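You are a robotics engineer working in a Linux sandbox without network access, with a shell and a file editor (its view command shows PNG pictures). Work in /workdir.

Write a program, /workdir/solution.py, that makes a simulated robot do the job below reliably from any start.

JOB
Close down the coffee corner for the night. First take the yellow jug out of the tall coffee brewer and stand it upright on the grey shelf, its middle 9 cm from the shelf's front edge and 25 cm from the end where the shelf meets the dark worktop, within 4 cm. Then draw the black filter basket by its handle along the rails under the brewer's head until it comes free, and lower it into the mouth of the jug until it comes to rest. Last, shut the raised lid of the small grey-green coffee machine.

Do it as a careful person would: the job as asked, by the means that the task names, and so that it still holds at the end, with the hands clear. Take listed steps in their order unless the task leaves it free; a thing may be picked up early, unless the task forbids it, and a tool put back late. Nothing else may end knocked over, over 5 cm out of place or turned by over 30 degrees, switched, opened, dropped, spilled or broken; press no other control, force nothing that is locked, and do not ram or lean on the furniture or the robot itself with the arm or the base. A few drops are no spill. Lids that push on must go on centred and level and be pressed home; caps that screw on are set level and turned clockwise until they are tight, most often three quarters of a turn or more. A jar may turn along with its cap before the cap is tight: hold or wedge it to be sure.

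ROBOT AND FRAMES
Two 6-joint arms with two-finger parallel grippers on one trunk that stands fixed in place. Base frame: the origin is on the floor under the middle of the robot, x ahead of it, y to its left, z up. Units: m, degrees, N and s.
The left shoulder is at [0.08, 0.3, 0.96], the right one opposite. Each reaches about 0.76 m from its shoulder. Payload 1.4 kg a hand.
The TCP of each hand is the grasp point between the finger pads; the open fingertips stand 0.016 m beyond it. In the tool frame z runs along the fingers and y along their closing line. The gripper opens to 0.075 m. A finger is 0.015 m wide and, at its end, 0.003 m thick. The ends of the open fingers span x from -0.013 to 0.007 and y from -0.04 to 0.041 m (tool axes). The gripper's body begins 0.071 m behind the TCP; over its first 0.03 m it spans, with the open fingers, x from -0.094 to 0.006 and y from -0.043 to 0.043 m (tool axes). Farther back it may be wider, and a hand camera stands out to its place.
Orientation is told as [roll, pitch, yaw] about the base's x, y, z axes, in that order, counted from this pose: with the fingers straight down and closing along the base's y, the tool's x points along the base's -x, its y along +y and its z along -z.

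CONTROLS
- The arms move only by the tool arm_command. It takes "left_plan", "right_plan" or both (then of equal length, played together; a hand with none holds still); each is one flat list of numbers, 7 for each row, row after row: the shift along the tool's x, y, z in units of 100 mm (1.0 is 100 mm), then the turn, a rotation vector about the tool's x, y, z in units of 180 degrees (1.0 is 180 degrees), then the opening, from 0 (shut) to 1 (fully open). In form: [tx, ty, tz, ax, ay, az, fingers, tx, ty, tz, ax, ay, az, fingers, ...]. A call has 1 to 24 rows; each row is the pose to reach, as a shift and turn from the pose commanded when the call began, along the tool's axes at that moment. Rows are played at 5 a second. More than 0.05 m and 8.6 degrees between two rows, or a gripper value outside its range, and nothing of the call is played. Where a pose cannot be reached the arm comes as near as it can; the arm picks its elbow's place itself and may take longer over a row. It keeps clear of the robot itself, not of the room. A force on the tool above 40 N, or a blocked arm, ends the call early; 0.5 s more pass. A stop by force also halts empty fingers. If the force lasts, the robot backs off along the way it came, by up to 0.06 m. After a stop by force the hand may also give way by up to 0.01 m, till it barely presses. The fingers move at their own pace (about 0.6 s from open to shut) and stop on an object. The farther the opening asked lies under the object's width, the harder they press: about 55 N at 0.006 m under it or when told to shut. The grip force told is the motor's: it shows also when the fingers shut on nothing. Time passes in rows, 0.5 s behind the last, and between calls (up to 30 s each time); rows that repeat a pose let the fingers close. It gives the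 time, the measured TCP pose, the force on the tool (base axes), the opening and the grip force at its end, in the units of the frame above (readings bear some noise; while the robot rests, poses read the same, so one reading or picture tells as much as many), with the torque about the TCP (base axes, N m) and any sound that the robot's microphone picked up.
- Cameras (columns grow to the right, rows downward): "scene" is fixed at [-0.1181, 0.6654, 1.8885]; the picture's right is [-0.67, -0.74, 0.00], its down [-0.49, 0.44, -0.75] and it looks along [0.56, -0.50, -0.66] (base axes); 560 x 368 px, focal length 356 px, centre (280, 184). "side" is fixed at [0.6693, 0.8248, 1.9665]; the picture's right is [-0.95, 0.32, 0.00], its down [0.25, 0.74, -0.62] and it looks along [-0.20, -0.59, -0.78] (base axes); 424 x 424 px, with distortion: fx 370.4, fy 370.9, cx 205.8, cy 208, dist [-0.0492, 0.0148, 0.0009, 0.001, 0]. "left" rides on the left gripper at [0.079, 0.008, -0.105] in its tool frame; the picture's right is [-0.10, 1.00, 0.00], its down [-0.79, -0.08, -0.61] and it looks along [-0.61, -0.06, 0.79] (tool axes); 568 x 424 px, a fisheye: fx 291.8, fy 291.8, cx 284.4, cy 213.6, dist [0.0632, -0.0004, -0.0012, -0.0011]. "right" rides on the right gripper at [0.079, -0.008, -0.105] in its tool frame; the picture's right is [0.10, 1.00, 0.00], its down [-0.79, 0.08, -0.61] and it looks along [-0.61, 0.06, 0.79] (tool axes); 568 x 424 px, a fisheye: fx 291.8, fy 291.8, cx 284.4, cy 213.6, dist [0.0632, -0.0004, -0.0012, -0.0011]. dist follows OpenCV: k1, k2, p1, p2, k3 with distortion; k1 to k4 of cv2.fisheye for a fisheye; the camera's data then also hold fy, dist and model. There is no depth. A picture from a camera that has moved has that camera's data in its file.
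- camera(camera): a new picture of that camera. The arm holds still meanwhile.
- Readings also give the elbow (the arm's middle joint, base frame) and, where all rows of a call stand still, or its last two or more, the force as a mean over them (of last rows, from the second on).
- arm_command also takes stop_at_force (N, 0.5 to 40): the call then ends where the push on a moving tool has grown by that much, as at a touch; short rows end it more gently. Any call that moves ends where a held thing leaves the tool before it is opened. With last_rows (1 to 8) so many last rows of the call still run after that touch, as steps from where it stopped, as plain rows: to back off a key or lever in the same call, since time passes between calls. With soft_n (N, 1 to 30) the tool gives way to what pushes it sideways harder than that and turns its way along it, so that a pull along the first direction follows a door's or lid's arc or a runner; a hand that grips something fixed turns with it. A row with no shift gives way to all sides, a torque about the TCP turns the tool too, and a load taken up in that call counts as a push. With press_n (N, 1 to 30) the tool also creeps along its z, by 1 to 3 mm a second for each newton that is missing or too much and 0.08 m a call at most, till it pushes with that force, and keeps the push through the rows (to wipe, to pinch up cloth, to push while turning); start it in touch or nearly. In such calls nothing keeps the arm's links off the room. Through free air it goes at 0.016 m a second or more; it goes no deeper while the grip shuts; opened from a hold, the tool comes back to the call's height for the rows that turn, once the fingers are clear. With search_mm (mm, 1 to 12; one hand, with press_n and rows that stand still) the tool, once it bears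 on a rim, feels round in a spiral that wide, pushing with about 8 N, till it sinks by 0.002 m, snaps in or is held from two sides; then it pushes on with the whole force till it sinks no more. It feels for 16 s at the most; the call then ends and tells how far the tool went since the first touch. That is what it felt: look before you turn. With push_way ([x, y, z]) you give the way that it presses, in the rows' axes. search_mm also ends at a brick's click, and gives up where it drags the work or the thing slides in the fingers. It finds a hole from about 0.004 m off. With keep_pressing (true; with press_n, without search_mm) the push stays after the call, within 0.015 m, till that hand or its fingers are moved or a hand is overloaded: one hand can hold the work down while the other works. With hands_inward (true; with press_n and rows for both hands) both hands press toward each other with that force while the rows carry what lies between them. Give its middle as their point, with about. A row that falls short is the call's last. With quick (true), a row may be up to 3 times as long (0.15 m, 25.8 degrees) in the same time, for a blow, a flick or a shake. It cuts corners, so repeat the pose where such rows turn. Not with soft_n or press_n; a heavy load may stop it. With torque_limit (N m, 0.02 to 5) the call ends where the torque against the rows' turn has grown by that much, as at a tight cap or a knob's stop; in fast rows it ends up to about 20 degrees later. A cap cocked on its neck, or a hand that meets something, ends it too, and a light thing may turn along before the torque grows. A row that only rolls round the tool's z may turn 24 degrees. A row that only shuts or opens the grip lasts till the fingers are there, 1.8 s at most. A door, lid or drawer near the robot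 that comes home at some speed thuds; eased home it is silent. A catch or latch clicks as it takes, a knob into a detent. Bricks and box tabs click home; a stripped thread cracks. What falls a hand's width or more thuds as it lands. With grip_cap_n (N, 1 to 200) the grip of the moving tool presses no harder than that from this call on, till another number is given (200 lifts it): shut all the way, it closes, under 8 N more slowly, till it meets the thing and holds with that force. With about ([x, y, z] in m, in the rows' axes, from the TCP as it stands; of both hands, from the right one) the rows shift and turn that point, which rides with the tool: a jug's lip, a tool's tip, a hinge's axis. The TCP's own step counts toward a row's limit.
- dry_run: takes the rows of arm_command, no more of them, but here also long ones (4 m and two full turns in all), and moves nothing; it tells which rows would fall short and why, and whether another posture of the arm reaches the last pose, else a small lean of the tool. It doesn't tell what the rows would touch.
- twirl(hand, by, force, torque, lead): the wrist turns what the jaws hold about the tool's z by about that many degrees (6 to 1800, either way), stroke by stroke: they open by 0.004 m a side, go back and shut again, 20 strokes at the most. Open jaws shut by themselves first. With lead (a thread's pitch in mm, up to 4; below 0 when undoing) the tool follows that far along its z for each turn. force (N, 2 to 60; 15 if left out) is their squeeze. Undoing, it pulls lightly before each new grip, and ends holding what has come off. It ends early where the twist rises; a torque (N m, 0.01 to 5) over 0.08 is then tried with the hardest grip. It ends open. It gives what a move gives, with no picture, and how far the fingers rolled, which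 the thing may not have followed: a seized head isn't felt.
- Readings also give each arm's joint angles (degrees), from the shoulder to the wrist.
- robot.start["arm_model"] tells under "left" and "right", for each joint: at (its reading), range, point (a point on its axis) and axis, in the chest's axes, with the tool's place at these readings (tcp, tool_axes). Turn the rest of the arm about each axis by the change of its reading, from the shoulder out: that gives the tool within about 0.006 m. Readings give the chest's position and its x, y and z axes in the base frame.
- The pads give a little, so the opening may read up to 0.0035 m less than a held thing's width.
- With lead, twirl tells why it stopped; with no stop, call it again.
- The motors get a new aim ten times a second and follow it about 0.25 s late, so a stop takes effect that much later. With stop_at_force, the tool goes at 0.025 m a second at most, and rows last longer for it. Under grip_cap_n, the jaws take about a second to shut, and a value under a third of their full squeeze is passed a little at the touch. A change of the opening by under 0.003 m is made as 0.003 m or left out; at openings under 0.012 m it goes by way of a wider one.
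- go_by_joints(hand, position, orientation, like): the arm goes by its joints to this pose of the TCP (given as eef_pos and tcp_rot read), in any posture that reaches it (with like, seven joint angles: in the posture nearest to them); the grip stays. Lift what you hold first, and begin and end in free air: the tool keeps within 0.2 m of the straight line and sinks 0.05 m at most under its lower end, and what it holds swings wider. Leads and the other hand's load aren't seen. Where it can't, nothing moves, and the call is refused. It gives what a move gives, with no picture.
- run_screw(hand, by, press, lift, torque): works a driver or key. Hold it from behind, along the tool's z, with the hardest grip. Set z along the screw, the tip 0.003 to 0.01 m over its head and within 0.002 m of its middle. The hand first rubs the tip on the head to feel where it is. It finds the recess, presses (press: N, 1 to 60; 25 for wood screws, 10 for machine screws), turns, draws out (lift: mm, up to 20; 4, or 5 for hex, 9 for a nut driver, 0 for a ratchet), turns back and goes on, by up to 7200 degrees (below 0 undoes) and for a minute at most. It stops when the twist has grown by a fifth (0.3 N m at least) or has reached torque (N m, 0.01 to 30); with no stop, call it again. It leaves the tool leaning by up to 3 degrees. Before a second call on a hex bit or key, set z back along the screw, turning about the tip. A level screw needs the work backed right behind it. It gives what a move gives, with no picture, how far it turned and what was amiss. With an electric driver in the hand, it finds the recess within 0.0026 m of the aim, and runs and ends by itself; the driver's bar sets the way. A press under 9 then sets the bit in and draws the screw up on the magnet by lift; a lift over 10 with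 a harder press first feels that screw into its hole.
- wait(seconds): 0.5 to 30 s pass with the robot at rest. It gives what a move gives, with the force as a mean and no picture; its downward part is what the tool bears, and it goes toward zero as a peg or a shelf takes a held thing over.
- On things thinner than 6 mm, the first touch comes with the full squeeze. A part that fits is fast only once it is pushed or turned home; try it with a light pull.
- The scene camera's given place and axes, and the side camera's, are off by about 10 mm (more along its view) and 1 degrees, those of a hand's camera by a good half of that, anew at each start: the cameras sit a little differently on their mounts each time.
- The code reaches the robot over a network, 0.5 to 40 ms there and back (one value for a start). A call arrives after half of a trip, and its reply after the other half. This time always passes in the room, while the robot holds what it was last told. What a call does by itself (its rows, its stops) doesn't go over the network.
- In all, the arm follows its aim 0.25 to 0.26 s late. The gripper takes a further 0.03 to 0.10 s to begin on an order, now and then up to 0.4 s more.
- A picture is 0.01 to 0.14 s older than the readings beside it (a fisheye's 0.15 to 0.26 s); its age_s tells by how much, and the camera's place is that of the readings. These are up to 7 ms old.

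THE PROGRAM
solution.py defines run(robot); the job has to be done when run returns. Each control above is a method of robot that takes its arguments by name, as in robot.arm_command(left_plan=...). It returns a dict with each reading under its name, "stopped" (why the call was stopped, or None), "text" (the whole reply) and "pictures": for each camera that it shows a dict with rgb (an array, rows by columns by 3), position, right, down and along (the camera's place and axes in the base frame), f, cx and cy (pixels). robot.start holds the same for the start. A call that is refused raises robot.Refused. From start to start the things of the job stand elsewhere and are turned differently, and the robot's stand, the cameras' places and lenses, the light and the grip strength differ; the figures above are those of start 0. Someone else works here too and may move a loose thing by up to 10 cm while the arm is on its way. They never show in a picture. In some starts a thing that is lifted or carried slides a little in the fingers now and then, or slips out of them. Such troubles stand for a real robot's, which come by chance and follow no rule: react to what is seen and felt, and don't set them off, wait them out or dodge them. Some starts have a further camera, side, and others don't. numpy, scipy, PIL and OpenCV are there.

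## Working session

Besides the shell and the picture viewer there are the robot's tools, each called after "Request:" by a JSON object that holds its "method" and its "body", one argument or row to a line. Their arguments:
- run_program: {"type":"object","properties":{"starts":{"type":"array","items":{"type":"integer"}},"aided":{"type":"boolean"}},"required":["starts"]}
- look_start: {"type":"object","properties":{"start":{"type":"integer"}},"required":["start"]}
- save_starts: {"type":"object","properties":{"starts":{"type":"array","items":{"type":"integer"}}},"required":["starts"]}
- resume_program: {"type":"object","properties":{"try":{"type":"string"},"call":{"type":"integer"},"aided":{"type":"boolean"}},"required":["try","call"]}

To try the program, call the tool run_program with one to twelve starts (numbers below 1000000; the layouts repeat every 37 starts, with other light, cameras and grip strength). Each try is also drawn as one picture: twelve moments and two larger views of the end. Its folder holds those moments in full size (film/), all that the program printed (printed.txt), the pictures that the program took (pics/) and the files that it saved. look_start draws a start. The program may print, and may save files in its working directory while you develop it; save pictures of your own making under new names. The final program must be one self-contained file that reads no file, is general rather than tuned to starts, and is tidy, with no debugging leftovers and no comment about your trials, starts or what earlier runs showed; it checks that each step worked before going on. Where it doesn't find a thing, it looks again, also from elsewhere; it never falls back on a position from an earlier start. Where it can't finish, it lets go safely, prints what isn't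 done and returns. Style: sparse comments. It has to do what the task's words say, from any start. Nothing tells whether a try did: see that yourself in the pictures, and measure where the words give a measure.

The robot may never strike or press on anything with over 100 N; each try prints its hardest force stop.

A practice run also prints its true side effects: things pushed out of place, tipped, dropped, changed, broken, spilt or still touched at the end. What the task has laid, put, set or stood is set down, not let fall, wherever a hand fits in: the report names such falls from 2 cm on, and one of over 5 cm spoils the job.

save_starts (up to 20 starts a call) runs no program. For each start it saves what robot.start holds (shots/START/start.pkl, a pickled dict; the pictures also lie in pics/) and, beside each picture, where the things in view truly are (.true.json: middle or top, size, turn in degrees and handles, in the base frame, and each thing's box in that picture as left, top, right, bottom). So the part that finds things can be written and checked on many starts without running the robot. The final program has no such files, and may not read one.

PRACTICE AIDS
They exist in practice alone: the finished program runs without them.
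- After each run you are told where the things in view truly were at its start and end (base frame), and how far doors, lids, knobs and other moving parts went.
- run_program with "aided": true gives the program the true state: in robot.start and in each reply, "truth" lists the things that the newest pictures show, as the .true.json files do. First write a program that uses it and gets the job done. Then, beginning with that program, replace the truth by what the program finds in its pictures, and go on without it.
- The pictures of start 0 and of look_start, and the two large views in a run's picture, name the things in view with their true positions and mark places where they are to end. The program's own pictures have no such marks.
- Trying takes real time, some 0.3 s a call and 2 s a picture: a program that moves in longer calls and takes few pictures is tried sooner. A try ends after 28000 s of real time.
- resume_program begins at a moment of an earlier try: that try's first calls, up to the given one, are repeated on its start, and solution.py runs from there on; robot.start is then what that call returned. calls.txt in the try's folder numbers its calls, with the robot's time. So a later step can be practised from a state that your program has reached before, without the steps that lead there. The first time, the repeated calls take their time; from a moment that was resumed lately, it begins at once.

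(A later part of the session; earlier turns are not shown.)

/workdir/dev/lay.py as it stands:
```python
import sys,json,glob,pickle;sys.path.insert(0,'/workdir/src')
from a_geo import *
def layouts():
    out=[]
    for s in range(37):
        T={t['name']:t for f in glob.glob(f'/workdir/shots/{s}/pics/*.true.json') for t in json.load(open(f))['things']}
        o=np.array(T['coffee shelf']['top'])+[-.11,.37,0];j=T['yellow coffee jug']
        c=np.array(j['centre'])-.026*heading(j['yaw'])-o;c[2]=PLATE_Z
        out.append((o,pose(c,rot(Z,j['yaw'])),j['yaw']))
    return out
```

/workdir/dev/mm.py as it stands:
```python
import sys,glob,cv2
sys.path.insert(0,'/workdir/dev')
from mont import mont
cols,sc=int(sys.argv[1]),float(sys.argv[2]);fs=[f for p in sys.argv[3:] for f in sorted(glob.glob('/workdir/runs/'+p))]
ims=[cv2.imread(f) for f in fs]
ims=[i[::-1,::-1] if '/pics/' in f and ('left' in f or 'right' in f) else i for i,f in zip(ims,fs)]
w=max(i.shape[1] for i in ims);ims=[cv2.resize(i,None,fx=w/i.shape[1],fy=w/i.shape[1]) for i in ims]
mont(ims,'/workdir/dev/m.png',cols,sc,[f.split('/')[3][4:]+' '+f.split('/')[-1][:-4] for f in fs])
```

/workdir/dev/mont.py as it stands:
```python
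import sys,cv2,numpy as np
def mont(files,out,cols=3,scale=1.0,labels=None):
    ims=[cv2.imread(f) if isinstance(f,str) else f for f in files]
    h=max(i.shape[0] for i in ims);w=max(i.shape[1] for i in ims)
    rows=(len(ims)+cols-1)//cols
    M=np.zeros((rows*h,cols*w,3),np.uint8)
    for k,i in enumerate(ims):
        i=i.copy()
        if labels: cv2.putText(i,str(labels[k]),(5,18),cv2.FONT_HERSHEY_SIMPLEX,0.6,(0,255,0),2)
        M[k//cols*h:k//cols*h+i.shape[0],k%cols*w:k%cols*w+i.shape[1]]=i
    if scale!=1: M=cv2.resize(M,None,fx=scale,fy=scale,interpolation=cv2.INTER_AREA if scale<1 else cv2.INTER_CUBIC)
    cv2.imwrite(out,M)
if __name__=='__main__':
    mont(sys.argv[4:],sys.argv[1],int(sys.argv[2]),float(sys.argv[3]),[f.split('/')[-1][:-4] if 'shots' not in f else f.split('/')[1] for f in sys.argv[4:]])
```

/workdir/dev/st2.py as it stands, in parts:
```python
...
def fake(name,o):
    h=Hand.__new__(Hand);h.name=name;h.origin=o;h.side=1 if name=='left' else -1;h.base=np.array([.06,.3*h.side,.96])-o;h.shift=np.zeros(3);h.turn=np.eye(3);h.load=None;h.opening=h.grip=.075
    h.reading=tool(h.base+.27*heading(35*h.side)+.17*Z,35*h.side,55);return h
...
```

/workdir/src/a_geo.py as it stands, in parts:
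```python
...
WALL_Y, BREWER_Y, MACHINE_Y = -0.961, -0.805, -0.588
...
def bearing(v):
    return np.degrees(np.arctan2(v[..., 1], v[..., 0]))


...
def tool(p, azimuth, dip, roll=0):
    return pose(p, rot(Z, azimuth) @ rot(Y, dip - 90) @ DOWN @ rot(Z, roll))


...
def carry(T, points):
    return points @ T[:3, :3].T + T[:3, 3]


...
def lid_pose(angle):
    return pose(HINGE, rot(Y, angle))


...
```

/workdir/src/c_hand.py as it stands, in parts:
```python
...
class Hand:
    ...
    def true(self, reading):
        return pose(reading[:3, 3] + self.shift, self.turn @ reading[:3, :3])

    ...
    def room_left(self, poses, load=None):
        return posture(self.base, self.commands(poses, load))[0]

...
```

View /workdir/start0/pics/000_scene.png

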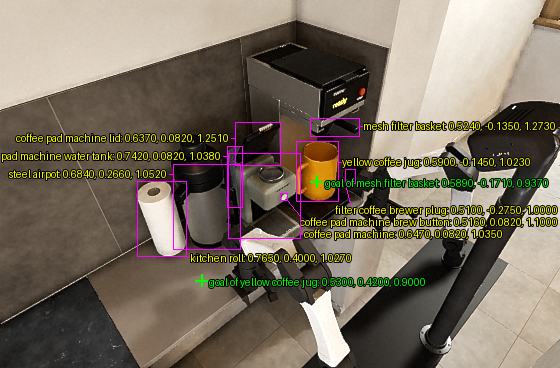

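```bash
cd /workdir; ls runs/007_start26 runs/007_start26/pics runs/007_start26/film; cat runs/007_start26/printed.txt; cd dev; python -c "
from lay import *
for s,(o,J,yaw) in enumerate(layouts()): print(s,np.round(o[:2]-[.44,.67],2),np.round(J[:2,3]-[0,BREWER_Y],3),yaw)
"
```

```text
runs/007_start26:
calls.txt
film
film.png
pics
printed.txt
solution.py
v003_first.jpg
v003_first.pkl
v004_first.jpg
v004_first.pkl
v006_jug.jpg
v006_jug.pkl
v008_jug.jpg
v008_jug.pkl
v011_pre.jpg
v011_pre.pkl
v017_open.jpg
v017_open.pkl
v019_shut.jpg
v019_shut.pkl
v021_lift.jpg
v021_lift.pkl
v023_lift2.jpg
v023_lift2.pkl
v025_shake.jpg
v025_shake.pkl
v027_wait.jpg
v027_wait.pkl
v031_down.jpg
v031_down.pkl
v033_opened.jpg
v033_opened.pkl

runs/007_start26/film:
00_0s.png
01_7s.png
02_15s.png
03_15s.png
04_23s.png
05_29s.png
06_34s.png
07_48s.png
08_48s.png
09_48s.png
10_54s.png
11_54s.png

runs/007_start26/pics:
000_left.json
000_left.png
000_right.json
000_right.png
000_scene.json
000_scene.png
000_side.json
000_side.png
004_left.json
004_left.png
005_right.json
005_right.png
007_right.json
007_right.png
009_right.json
009_right.png
013_right.json
013_right.png
020_right.json
020_right.png
023_right.json
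023_right.png
025_right.json
025_right.png
028_right.json
028_right.png
030_right.json
030_right.png
033_right.json
033_right.png
034_side.json
034_side.png
035_scene.json
035_scene.png
037_right.json
037_right.png
040_right.json
040_right.png
origin 0.5523748492366378 [0.427 0.601 0.9  ] [0.44 0.62 0.9 ]
left 0.7324541586166596 shift [-16.  -18.9  -4.7] turn [ 2.   1.2 -1.5]
right 0.6745305463675006 shift [-15.1 -20.1  -9.6] turn [-1.   3.6  1.4]
0.6116700868349594 shift [-12.5 -18.4 -11.6] turn [-0.8  3.5  1.5]
0.83321434 [ 0.062 -0.797  0.028] 0.7482329939777177 [ 0.074 -0.795  0.028] yaw 0.0 tilt 0.0 toward -63 truth [ 0.074 -0.795  0.028] yaw 5.0 tilt 0
0.7159829165985526 shift [-11.6 -26.4 -10.7] turn [-2.9  3.8  1.4]
0.83333343 [ 0.062 -0.797  0.028] 0.7372717582437274 [ 0.073 -0.795  0.029] yaw -0.0 tilt 0.0 toward -111 truth [ 0.074 -0.795  0.028] yaw 5.0 tilt 0
0.0 [-177  -27  -24  -21  -18  -15  -12   -9   -6   -3    0    3    6    9   12   15   18   21   24   27   30   33]
0.029539483846467957 (1, 5)
10 pre right p [-0.021 -0.738  0.241] az,dip [ 5.  19.9] lag [-0.5  0.1  1.5] F [-1.4  0.6  1.2] tq [-0.04, 0.06, -0.04] open 0.075 0.2
0.7480801913195292 shift [ -7.1 -21.8 -15.9] turn [-3.8  3.   1.5] 0.8037037718001759 [ 0.074 -0.796  0.029] yaw 1.5 tilt 0.1 toward 9 truth [ 0.074 -0.795  0.028] yaw 5.0 tilt 0
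13 way right p [ 0.08  -0.728  0.24 ] az,dip [ 5.4 19.7] lag [ 0.2  2.4 -0.1] F [-1.9 -0.3 -2.6] tq [0.08, -0.08, -0.03] open 0.0401 0.1
14 settled right p [ 0.081 -0.73   0.239] az,dip [ 5.  20.2] lag [ 0.4  0.  -1.4] F [-3.1 -2.4 -3.4] tq [0.07, -0.1, -0.03] open 0.0401 0.1
15 way right p [ 0.083 -0.734  0.205] az,dip [ 4.7 21.2] lag [ 2.5  0.4 -5.4] F [0.3 2.  0.4] tq [-0.05, 0.11, -0.05] open 0.0401 0.1
16 settled right p [ 0.081 -0.734  0.209] az,dip [ 5. 20.] lag [ 0.5  0.3 -1.3] F [2.3 1.3 0.8] tq [0.0, 0.1, -0.02] open 0.0401 0.2
open 0.9 [ 0.074 -0.796  0.03 ] yaw 1.4 tilt 0.2 toward -22 truth [ 0.074 -0.795  0.028] yaw 5.0 tilt 0 G [0.008 0.062 0.179]
18 shut right p [ 0.081 -0.735  0.21 ] az,dip [ 4.8 20. ] lag [ 0.4 -0.5 -0.7] F [2.09 1.2  1.11] tq [0.05, 0.3, 0.04] open 0.0108 55.2
shut 0.84 [ 0.075 -0.793  0.03 ] yaw 1.4 tilt 0.1 toward -142 truth [ 0.075 -0.794  0.028] yaw 6.0 tilt 0 G [0.008 0.058 0.18 ]
20 lift right p [ 0.076 -0.737  0.21 ] az,dip [ 4.5 22.3] lag [ -4.7  -3.  -15.4] F [-3.74 -2.05 -5.61] tq [0.15, -0.02, -0.08] open 0.0099 55.4
lift 0.93 [ 0.071 -0.797  0.03 ] yaw 2.8 tilt 0.7 toward 21 truth [ 0.073 -0.797  0.028] yaw 10.0 tilt 0 G [0.005 0.059 0.181]
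22 lift right p [ 0.049 -0.733  0.213] az,dip [ 5.3 23.8] lag [ -1.9   1.4 -22.8] F [ 5.18  2.39 -0.85] tq [0.21, -0.01, 0.07] open 0.0086 55.5
lift2 0.95 [ 0.054 -0.793  0.031] yaw 5.8 tilt 0.2 toward 145 truth [ 0.056 -0.794  0.03 ] yaw 16.0 tilt 2 G [0.001 0.06  0.182]
24 shake right p [ 0.028 -0.734  0.219] az,dip [ 5.3 23.8] lag [ -2.1   0.6 -21.9] F [ 4.7   2.27 -0.36] tq [0.22, 0.04, 0.04] open 0.0086 55.6
shake 0.96 [ 0.035 -0.794  0.037] yaw 6.0 tilt 0.4 toward 157 truth [ 0.036 -0.795  0.037] yaw 16.0 tilt 2 G [0.001 0.06  0.182]
wait 0.95 [ 0.036 -0.795  0.037] yaw 6.0 tilt 0.7 toward 159 truth [ 0.035 -0.795  0.036] yaw 16.0 tilt 2 G [0.001 0.06  0.182]
30 down right p [ 0.057 -0.735  0.215] az,dip [ 5.1 20.3] lag [-3.7 -0.8  3.8] F [1.86 2.97 5.25] tq [-0.31, 0.61, -0.17] open 0.0086 54.7
down 0.94 [ 0.075 -0.795  0.034] yaw 5.6 tilt 4.4 toward -179 truth [ 0.069 -0.794  0.035] yaw 16.0 tilt 6 G [0.001 0.06  0.181]
32 open right p [ 0.058 -0.734  0.215] az,dip [ 5.3 19.6] lag [-2.3  0.1  4. ] F [2.03 2.12 2.69] tq [-0.08, 0.09, -0.01] open 0.0395 0.1
opened 0.6 [ 0.087 -0.793  0.035] yaw 9.5 tilt 3.9 toward -168 truth [ 0.073 -0.794  0.028] yaw 19.0 tilt 0 G [-0.006  0.063  0.18 ]
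0 [ 0. -0.] [ 0.149 -0.036] 88.0
1 [ 0.  -0.1] [ 0.096 -0.003] 25.0
2 [ 0.  -0.1] [ 0.091 -0.022] 14.0
3 [ 0.  -0.2] [0.15  0.037] -76.0
4 [ 0.  -0.1] [ 0.09  -0.031] 0.0
5 [ 0.  -0.1] [0.083 0.019] 23.0
6 [ 0.  -0.1] [0.099 0.012] 22.0
7 [ 0.  -0.1] [ 0.095 -0.021] 15.0
8 [ 0. -0.] [0.115 0.03 ] -77.0
9 [ 0.  -0.1] [ 0.122 -0.039] 91.0
10 [ 0.  -0.1] [0.153 0.053] -89.0
11 [ 0.  -0.1] [0.105 0.039] -111.0
12 [ 0.  -0.2] [0.126 0.021] -165.0
13 [ 0.  -0.1] [0.127 0.013] -90.0
14 [ 0.  -0.1] [0.116 0.014] -91.0
15 [ 0.  -0.1] [0.136 0.032] -67.0
16 [ 0.   -0.15] [ 0.142 -0.003] 176.0
17 [ 0.  -0.1] [ 0.093 -0.016] 19.0
18 [ 0.   -0.05] [ 0.146 -0.013] 59.0
19 [ 0.  -0.2] [0.147 0.038] -180.0
20 [ 0. -0.] [0.141 0.048] -95.0
21 [-0.05 -0.15] [0.138 0.052] -96.0
22 [ 0.  -0.1] [ 0.102 -0.001] 36.0
23 [ 0.  -0.1] [0.131 0.014] -162.0
24 [ 0.  -0.1] [ 0.119 -0.01 ] 87.0
25 [ 0.  -0.1] [0.071 0.009] -5.0
26 [ 0.   -0.05] [0.074 0.01 ] 5.0
27 [ 0.  -0.1] [0.091 0.029] 1.0
28 [ 0.  -0.1] [0.1  0.03] -3.0
29 [ 0.  -0.2] [0.095 0.026] 6.0
30 [-0.05 -0.15] [0.137 0.04 ] -107.0
31 [ 0.  -0.1] [0.153 0.03 ] -113.0
32 [ 0.   -0.15] [0.136 0.033] -139.0
33 [ 0. -0.] [0.149 0.041] -170.0
34 [ 0.  -0.1] [0.112 0.033] -28.0
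35 [ 0.  -0.1] [0.111 0.06 ] -92.0
36 [ 0.  -0.1] [ 0.125 -0.017] 166.0
```

View /workdir/runs/007_start26/film.png

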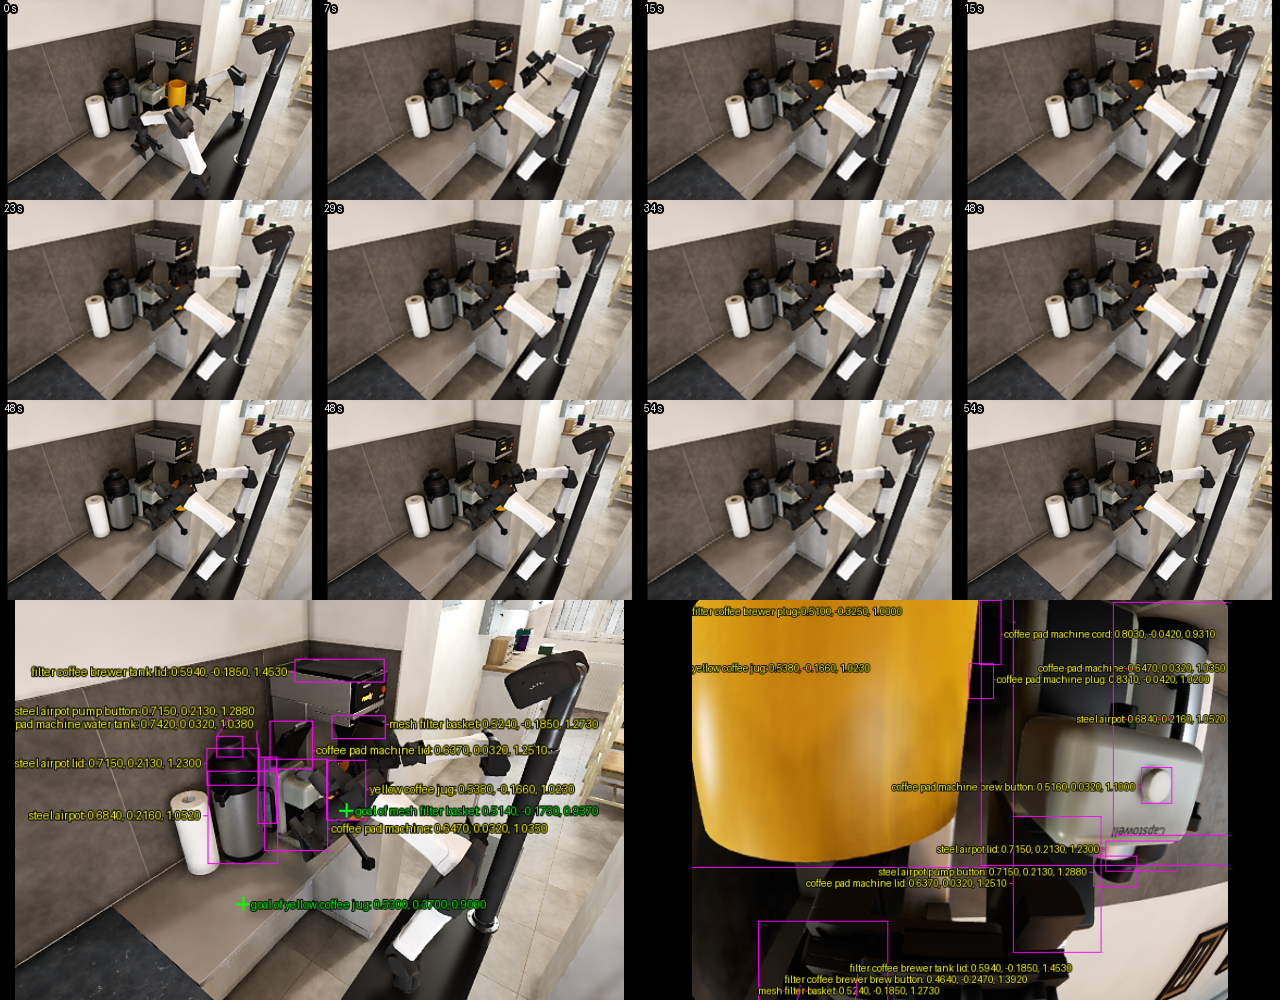

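```bash
cd /workdir; python -c "
import json,glob
T={t['name']:t for f in glob.glob('shots/1/pics/*.true.json') for t in json.load(open(f))['things']}
for k,v in T.items():
    if 'lid' in k or 'basket' in k or 'pad machine' in k: print(k,{a:b for a,b in v.items() if a not in('name',)})
"; ls runs/004_start1 runs/005_start9/pics runs/006_start9/pics | head -120
cd dev; cat > t2.py <<'E'
from st2 import *
for dx,dy in[(0,0),(0,-.05),(0,-.1),(0,-.15),(-.05,-.15),(0,-.2)]:
    o=np.array([.44+dx,.67+dy,.9])
    for name in('left','right'):
        h=fake(name,o);out=[]
        for a,loc in((60,(-.15,0,.022)),(60,(-.15,0,0)),(30,(-.14,0,.03)),(0,(-.13,0,.03))):
            p=carry(lid_pose(a),np.array(loc));az=bearing(p-h.base)
            for azz,roll in((az,0),(0,0),(az,90)):
                d=[dip for dip in range(-40,60,2) if h.room_left(tool(p,azz,dip,roll)[None])[0]>4]
                out.append(max(d) if d else None)
            out.append('|')
        print(dx,dy,name,round(az),*out)
E
python t2.py
```

```text
mesh filter basket {'centre': [0.524, -0.235, 1.273], 'size': [0.176, 0.213, 0.086], 'yaw': -90.0, 'tilt': 0, 'foot_top_z': [1.23, 1.316], 'handles': [[0.456, -0.235, 1.301]]}
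coffee pad machine lid {'centre': [0.637, -0.018, 1.251], 'handles': [[0.594, -0.018, 1.324]], 'moves': 'turns', 'axis': [0.0, 1.0, 0.0], 'pivot': [0.665, -0.018, 1.185], 'now': 60.0, 'shut_open': [0.0, 95.0]}
coffee pad machine brew button {'centre': [0.516, -0.018, 1.1], 'handles': [[0.512, -0.018, 1.1]], 'moves': 'slides', 'axis': [1.0, 0.0, 0.0], 'now': -0.0, 'shut_open': [0.0, 0.004]}
coffee pad machine {'centre': [0.647, -0.018, 1.035], 'size': [0.15, 0.285, 0.27], 'yaw': -90.0, 'tilt': 0, 'foot_top_z': [0.9, 1.17], 'box': [-66, 295, 191, 562]}
runs/004_start1:
calls.txt
film
film.png
log.pkl
pics
printed.txt
solution.py

runs/005_start9/pics:
000_left.json
000_left.png
000_right.json
000_right.png
000_scene.json
000_scene.png
000_side.json
000_side.png
002_left.json
002_left.png
004_left.json
004_left.png
007_left.json
007_left.png
009_left.json
009_left.png
011_left.json
011_left.png
014_left.json
014_left.png
016_left.json
016_left.png
019_left.json
019_left.png
021_left.json
021_left.png
024_left.json
024_left.png
026_left.json
026_left.png
028_left.json
028_left.png
030_left.json
030_left.png
034_right.json
034_right.png
036_right.json
036_right.png
039_right.json
039_right.png
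041_right.json
041_right.png
043_right.json
043_right.png
045_right.json
045_right.png
048_right.json
048_right.png
050_right.json
050_right.png
053_right.json
053_right.png
055_right.json
055_right.png
058_right.json
058_right.png
060_right.json
060_right.png
062_right.json
062_right.png
064_right.json
064_right.png
065_scene.json
065_scene.png
066_side.json
066_side.png

runs/006_start9/pics:
000_left.json
000_left.png
000_right.json
000_right.png
000_scene.json
000_scene.png
000_side.json
000_side.png
007_left.json
007_left.png
010_left.json
010_left.png
014_left.json
014_left.png
018_left.json
018_left.png
021_left.json
021_left.png
025_left.json
025_left.png
028_left.json
028_left.png
032_left.json
032_left.png
036_left.json
036_left.png
039_left.json
039_left.png
040_scene.json
040_scene.png
041_side.json
041_side.png
0 0 left -25 -4 -8 4 | 0 -2 10 | 12 8 22 | 28 24 38 |
0 0 right 39 -26 None -20 | -16 None -8 | -2 -14 6 | 14 4 22 |
0 -0.05 left -29 -8 -14 0 | -4 -8 6 | 8 4 18 | 24 18 34 |
0 -0.05 right 35 -16 -28 -8 | -10 -18 0 | 2 -4 12 | 18 10 28 |
0 -0.1 left -34 -14 -24 -6 | -8 -14 2 | 4 -2 14 | 20 12 30 |
0 -0.1 right 31 -10 -16 -2 | -4 -10 6 | 8 2 16 | 22 18 32 |
0 -0.15 left -38 -22 None -16 | -14 -32 -6 | 0 -10 8 | 14 6 24 |
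0 -0.15 right 26 -6 -10 4 | 0 -4 10 | 10 8 20 | 26 22 36 |
-0.05 -0.15 left -41 -10 -22 -2 | -6 -14 4 | 6 -2 16 | 22 10 32 |
-0.05 -0.15 right 29 2 -2 12 | 6 2 16 | 16 12 26 | 32 28 42 |
0 -0.2 left -41 None None None | -26 None -18 | -8 -30 0 | 8 -4 18 |
0 -0.2 right 21 -2 -4 6 | 2 0 12 | 14 12 24 | 30 26 40 |
```

```bash
cd /workdir/dev; python mm.py 4 0.7 '005_start9/pics/0[0-3][0-9]_left.png' '005_start9/pics/04[0-5]_right.png'
```

```text
(no output)
```

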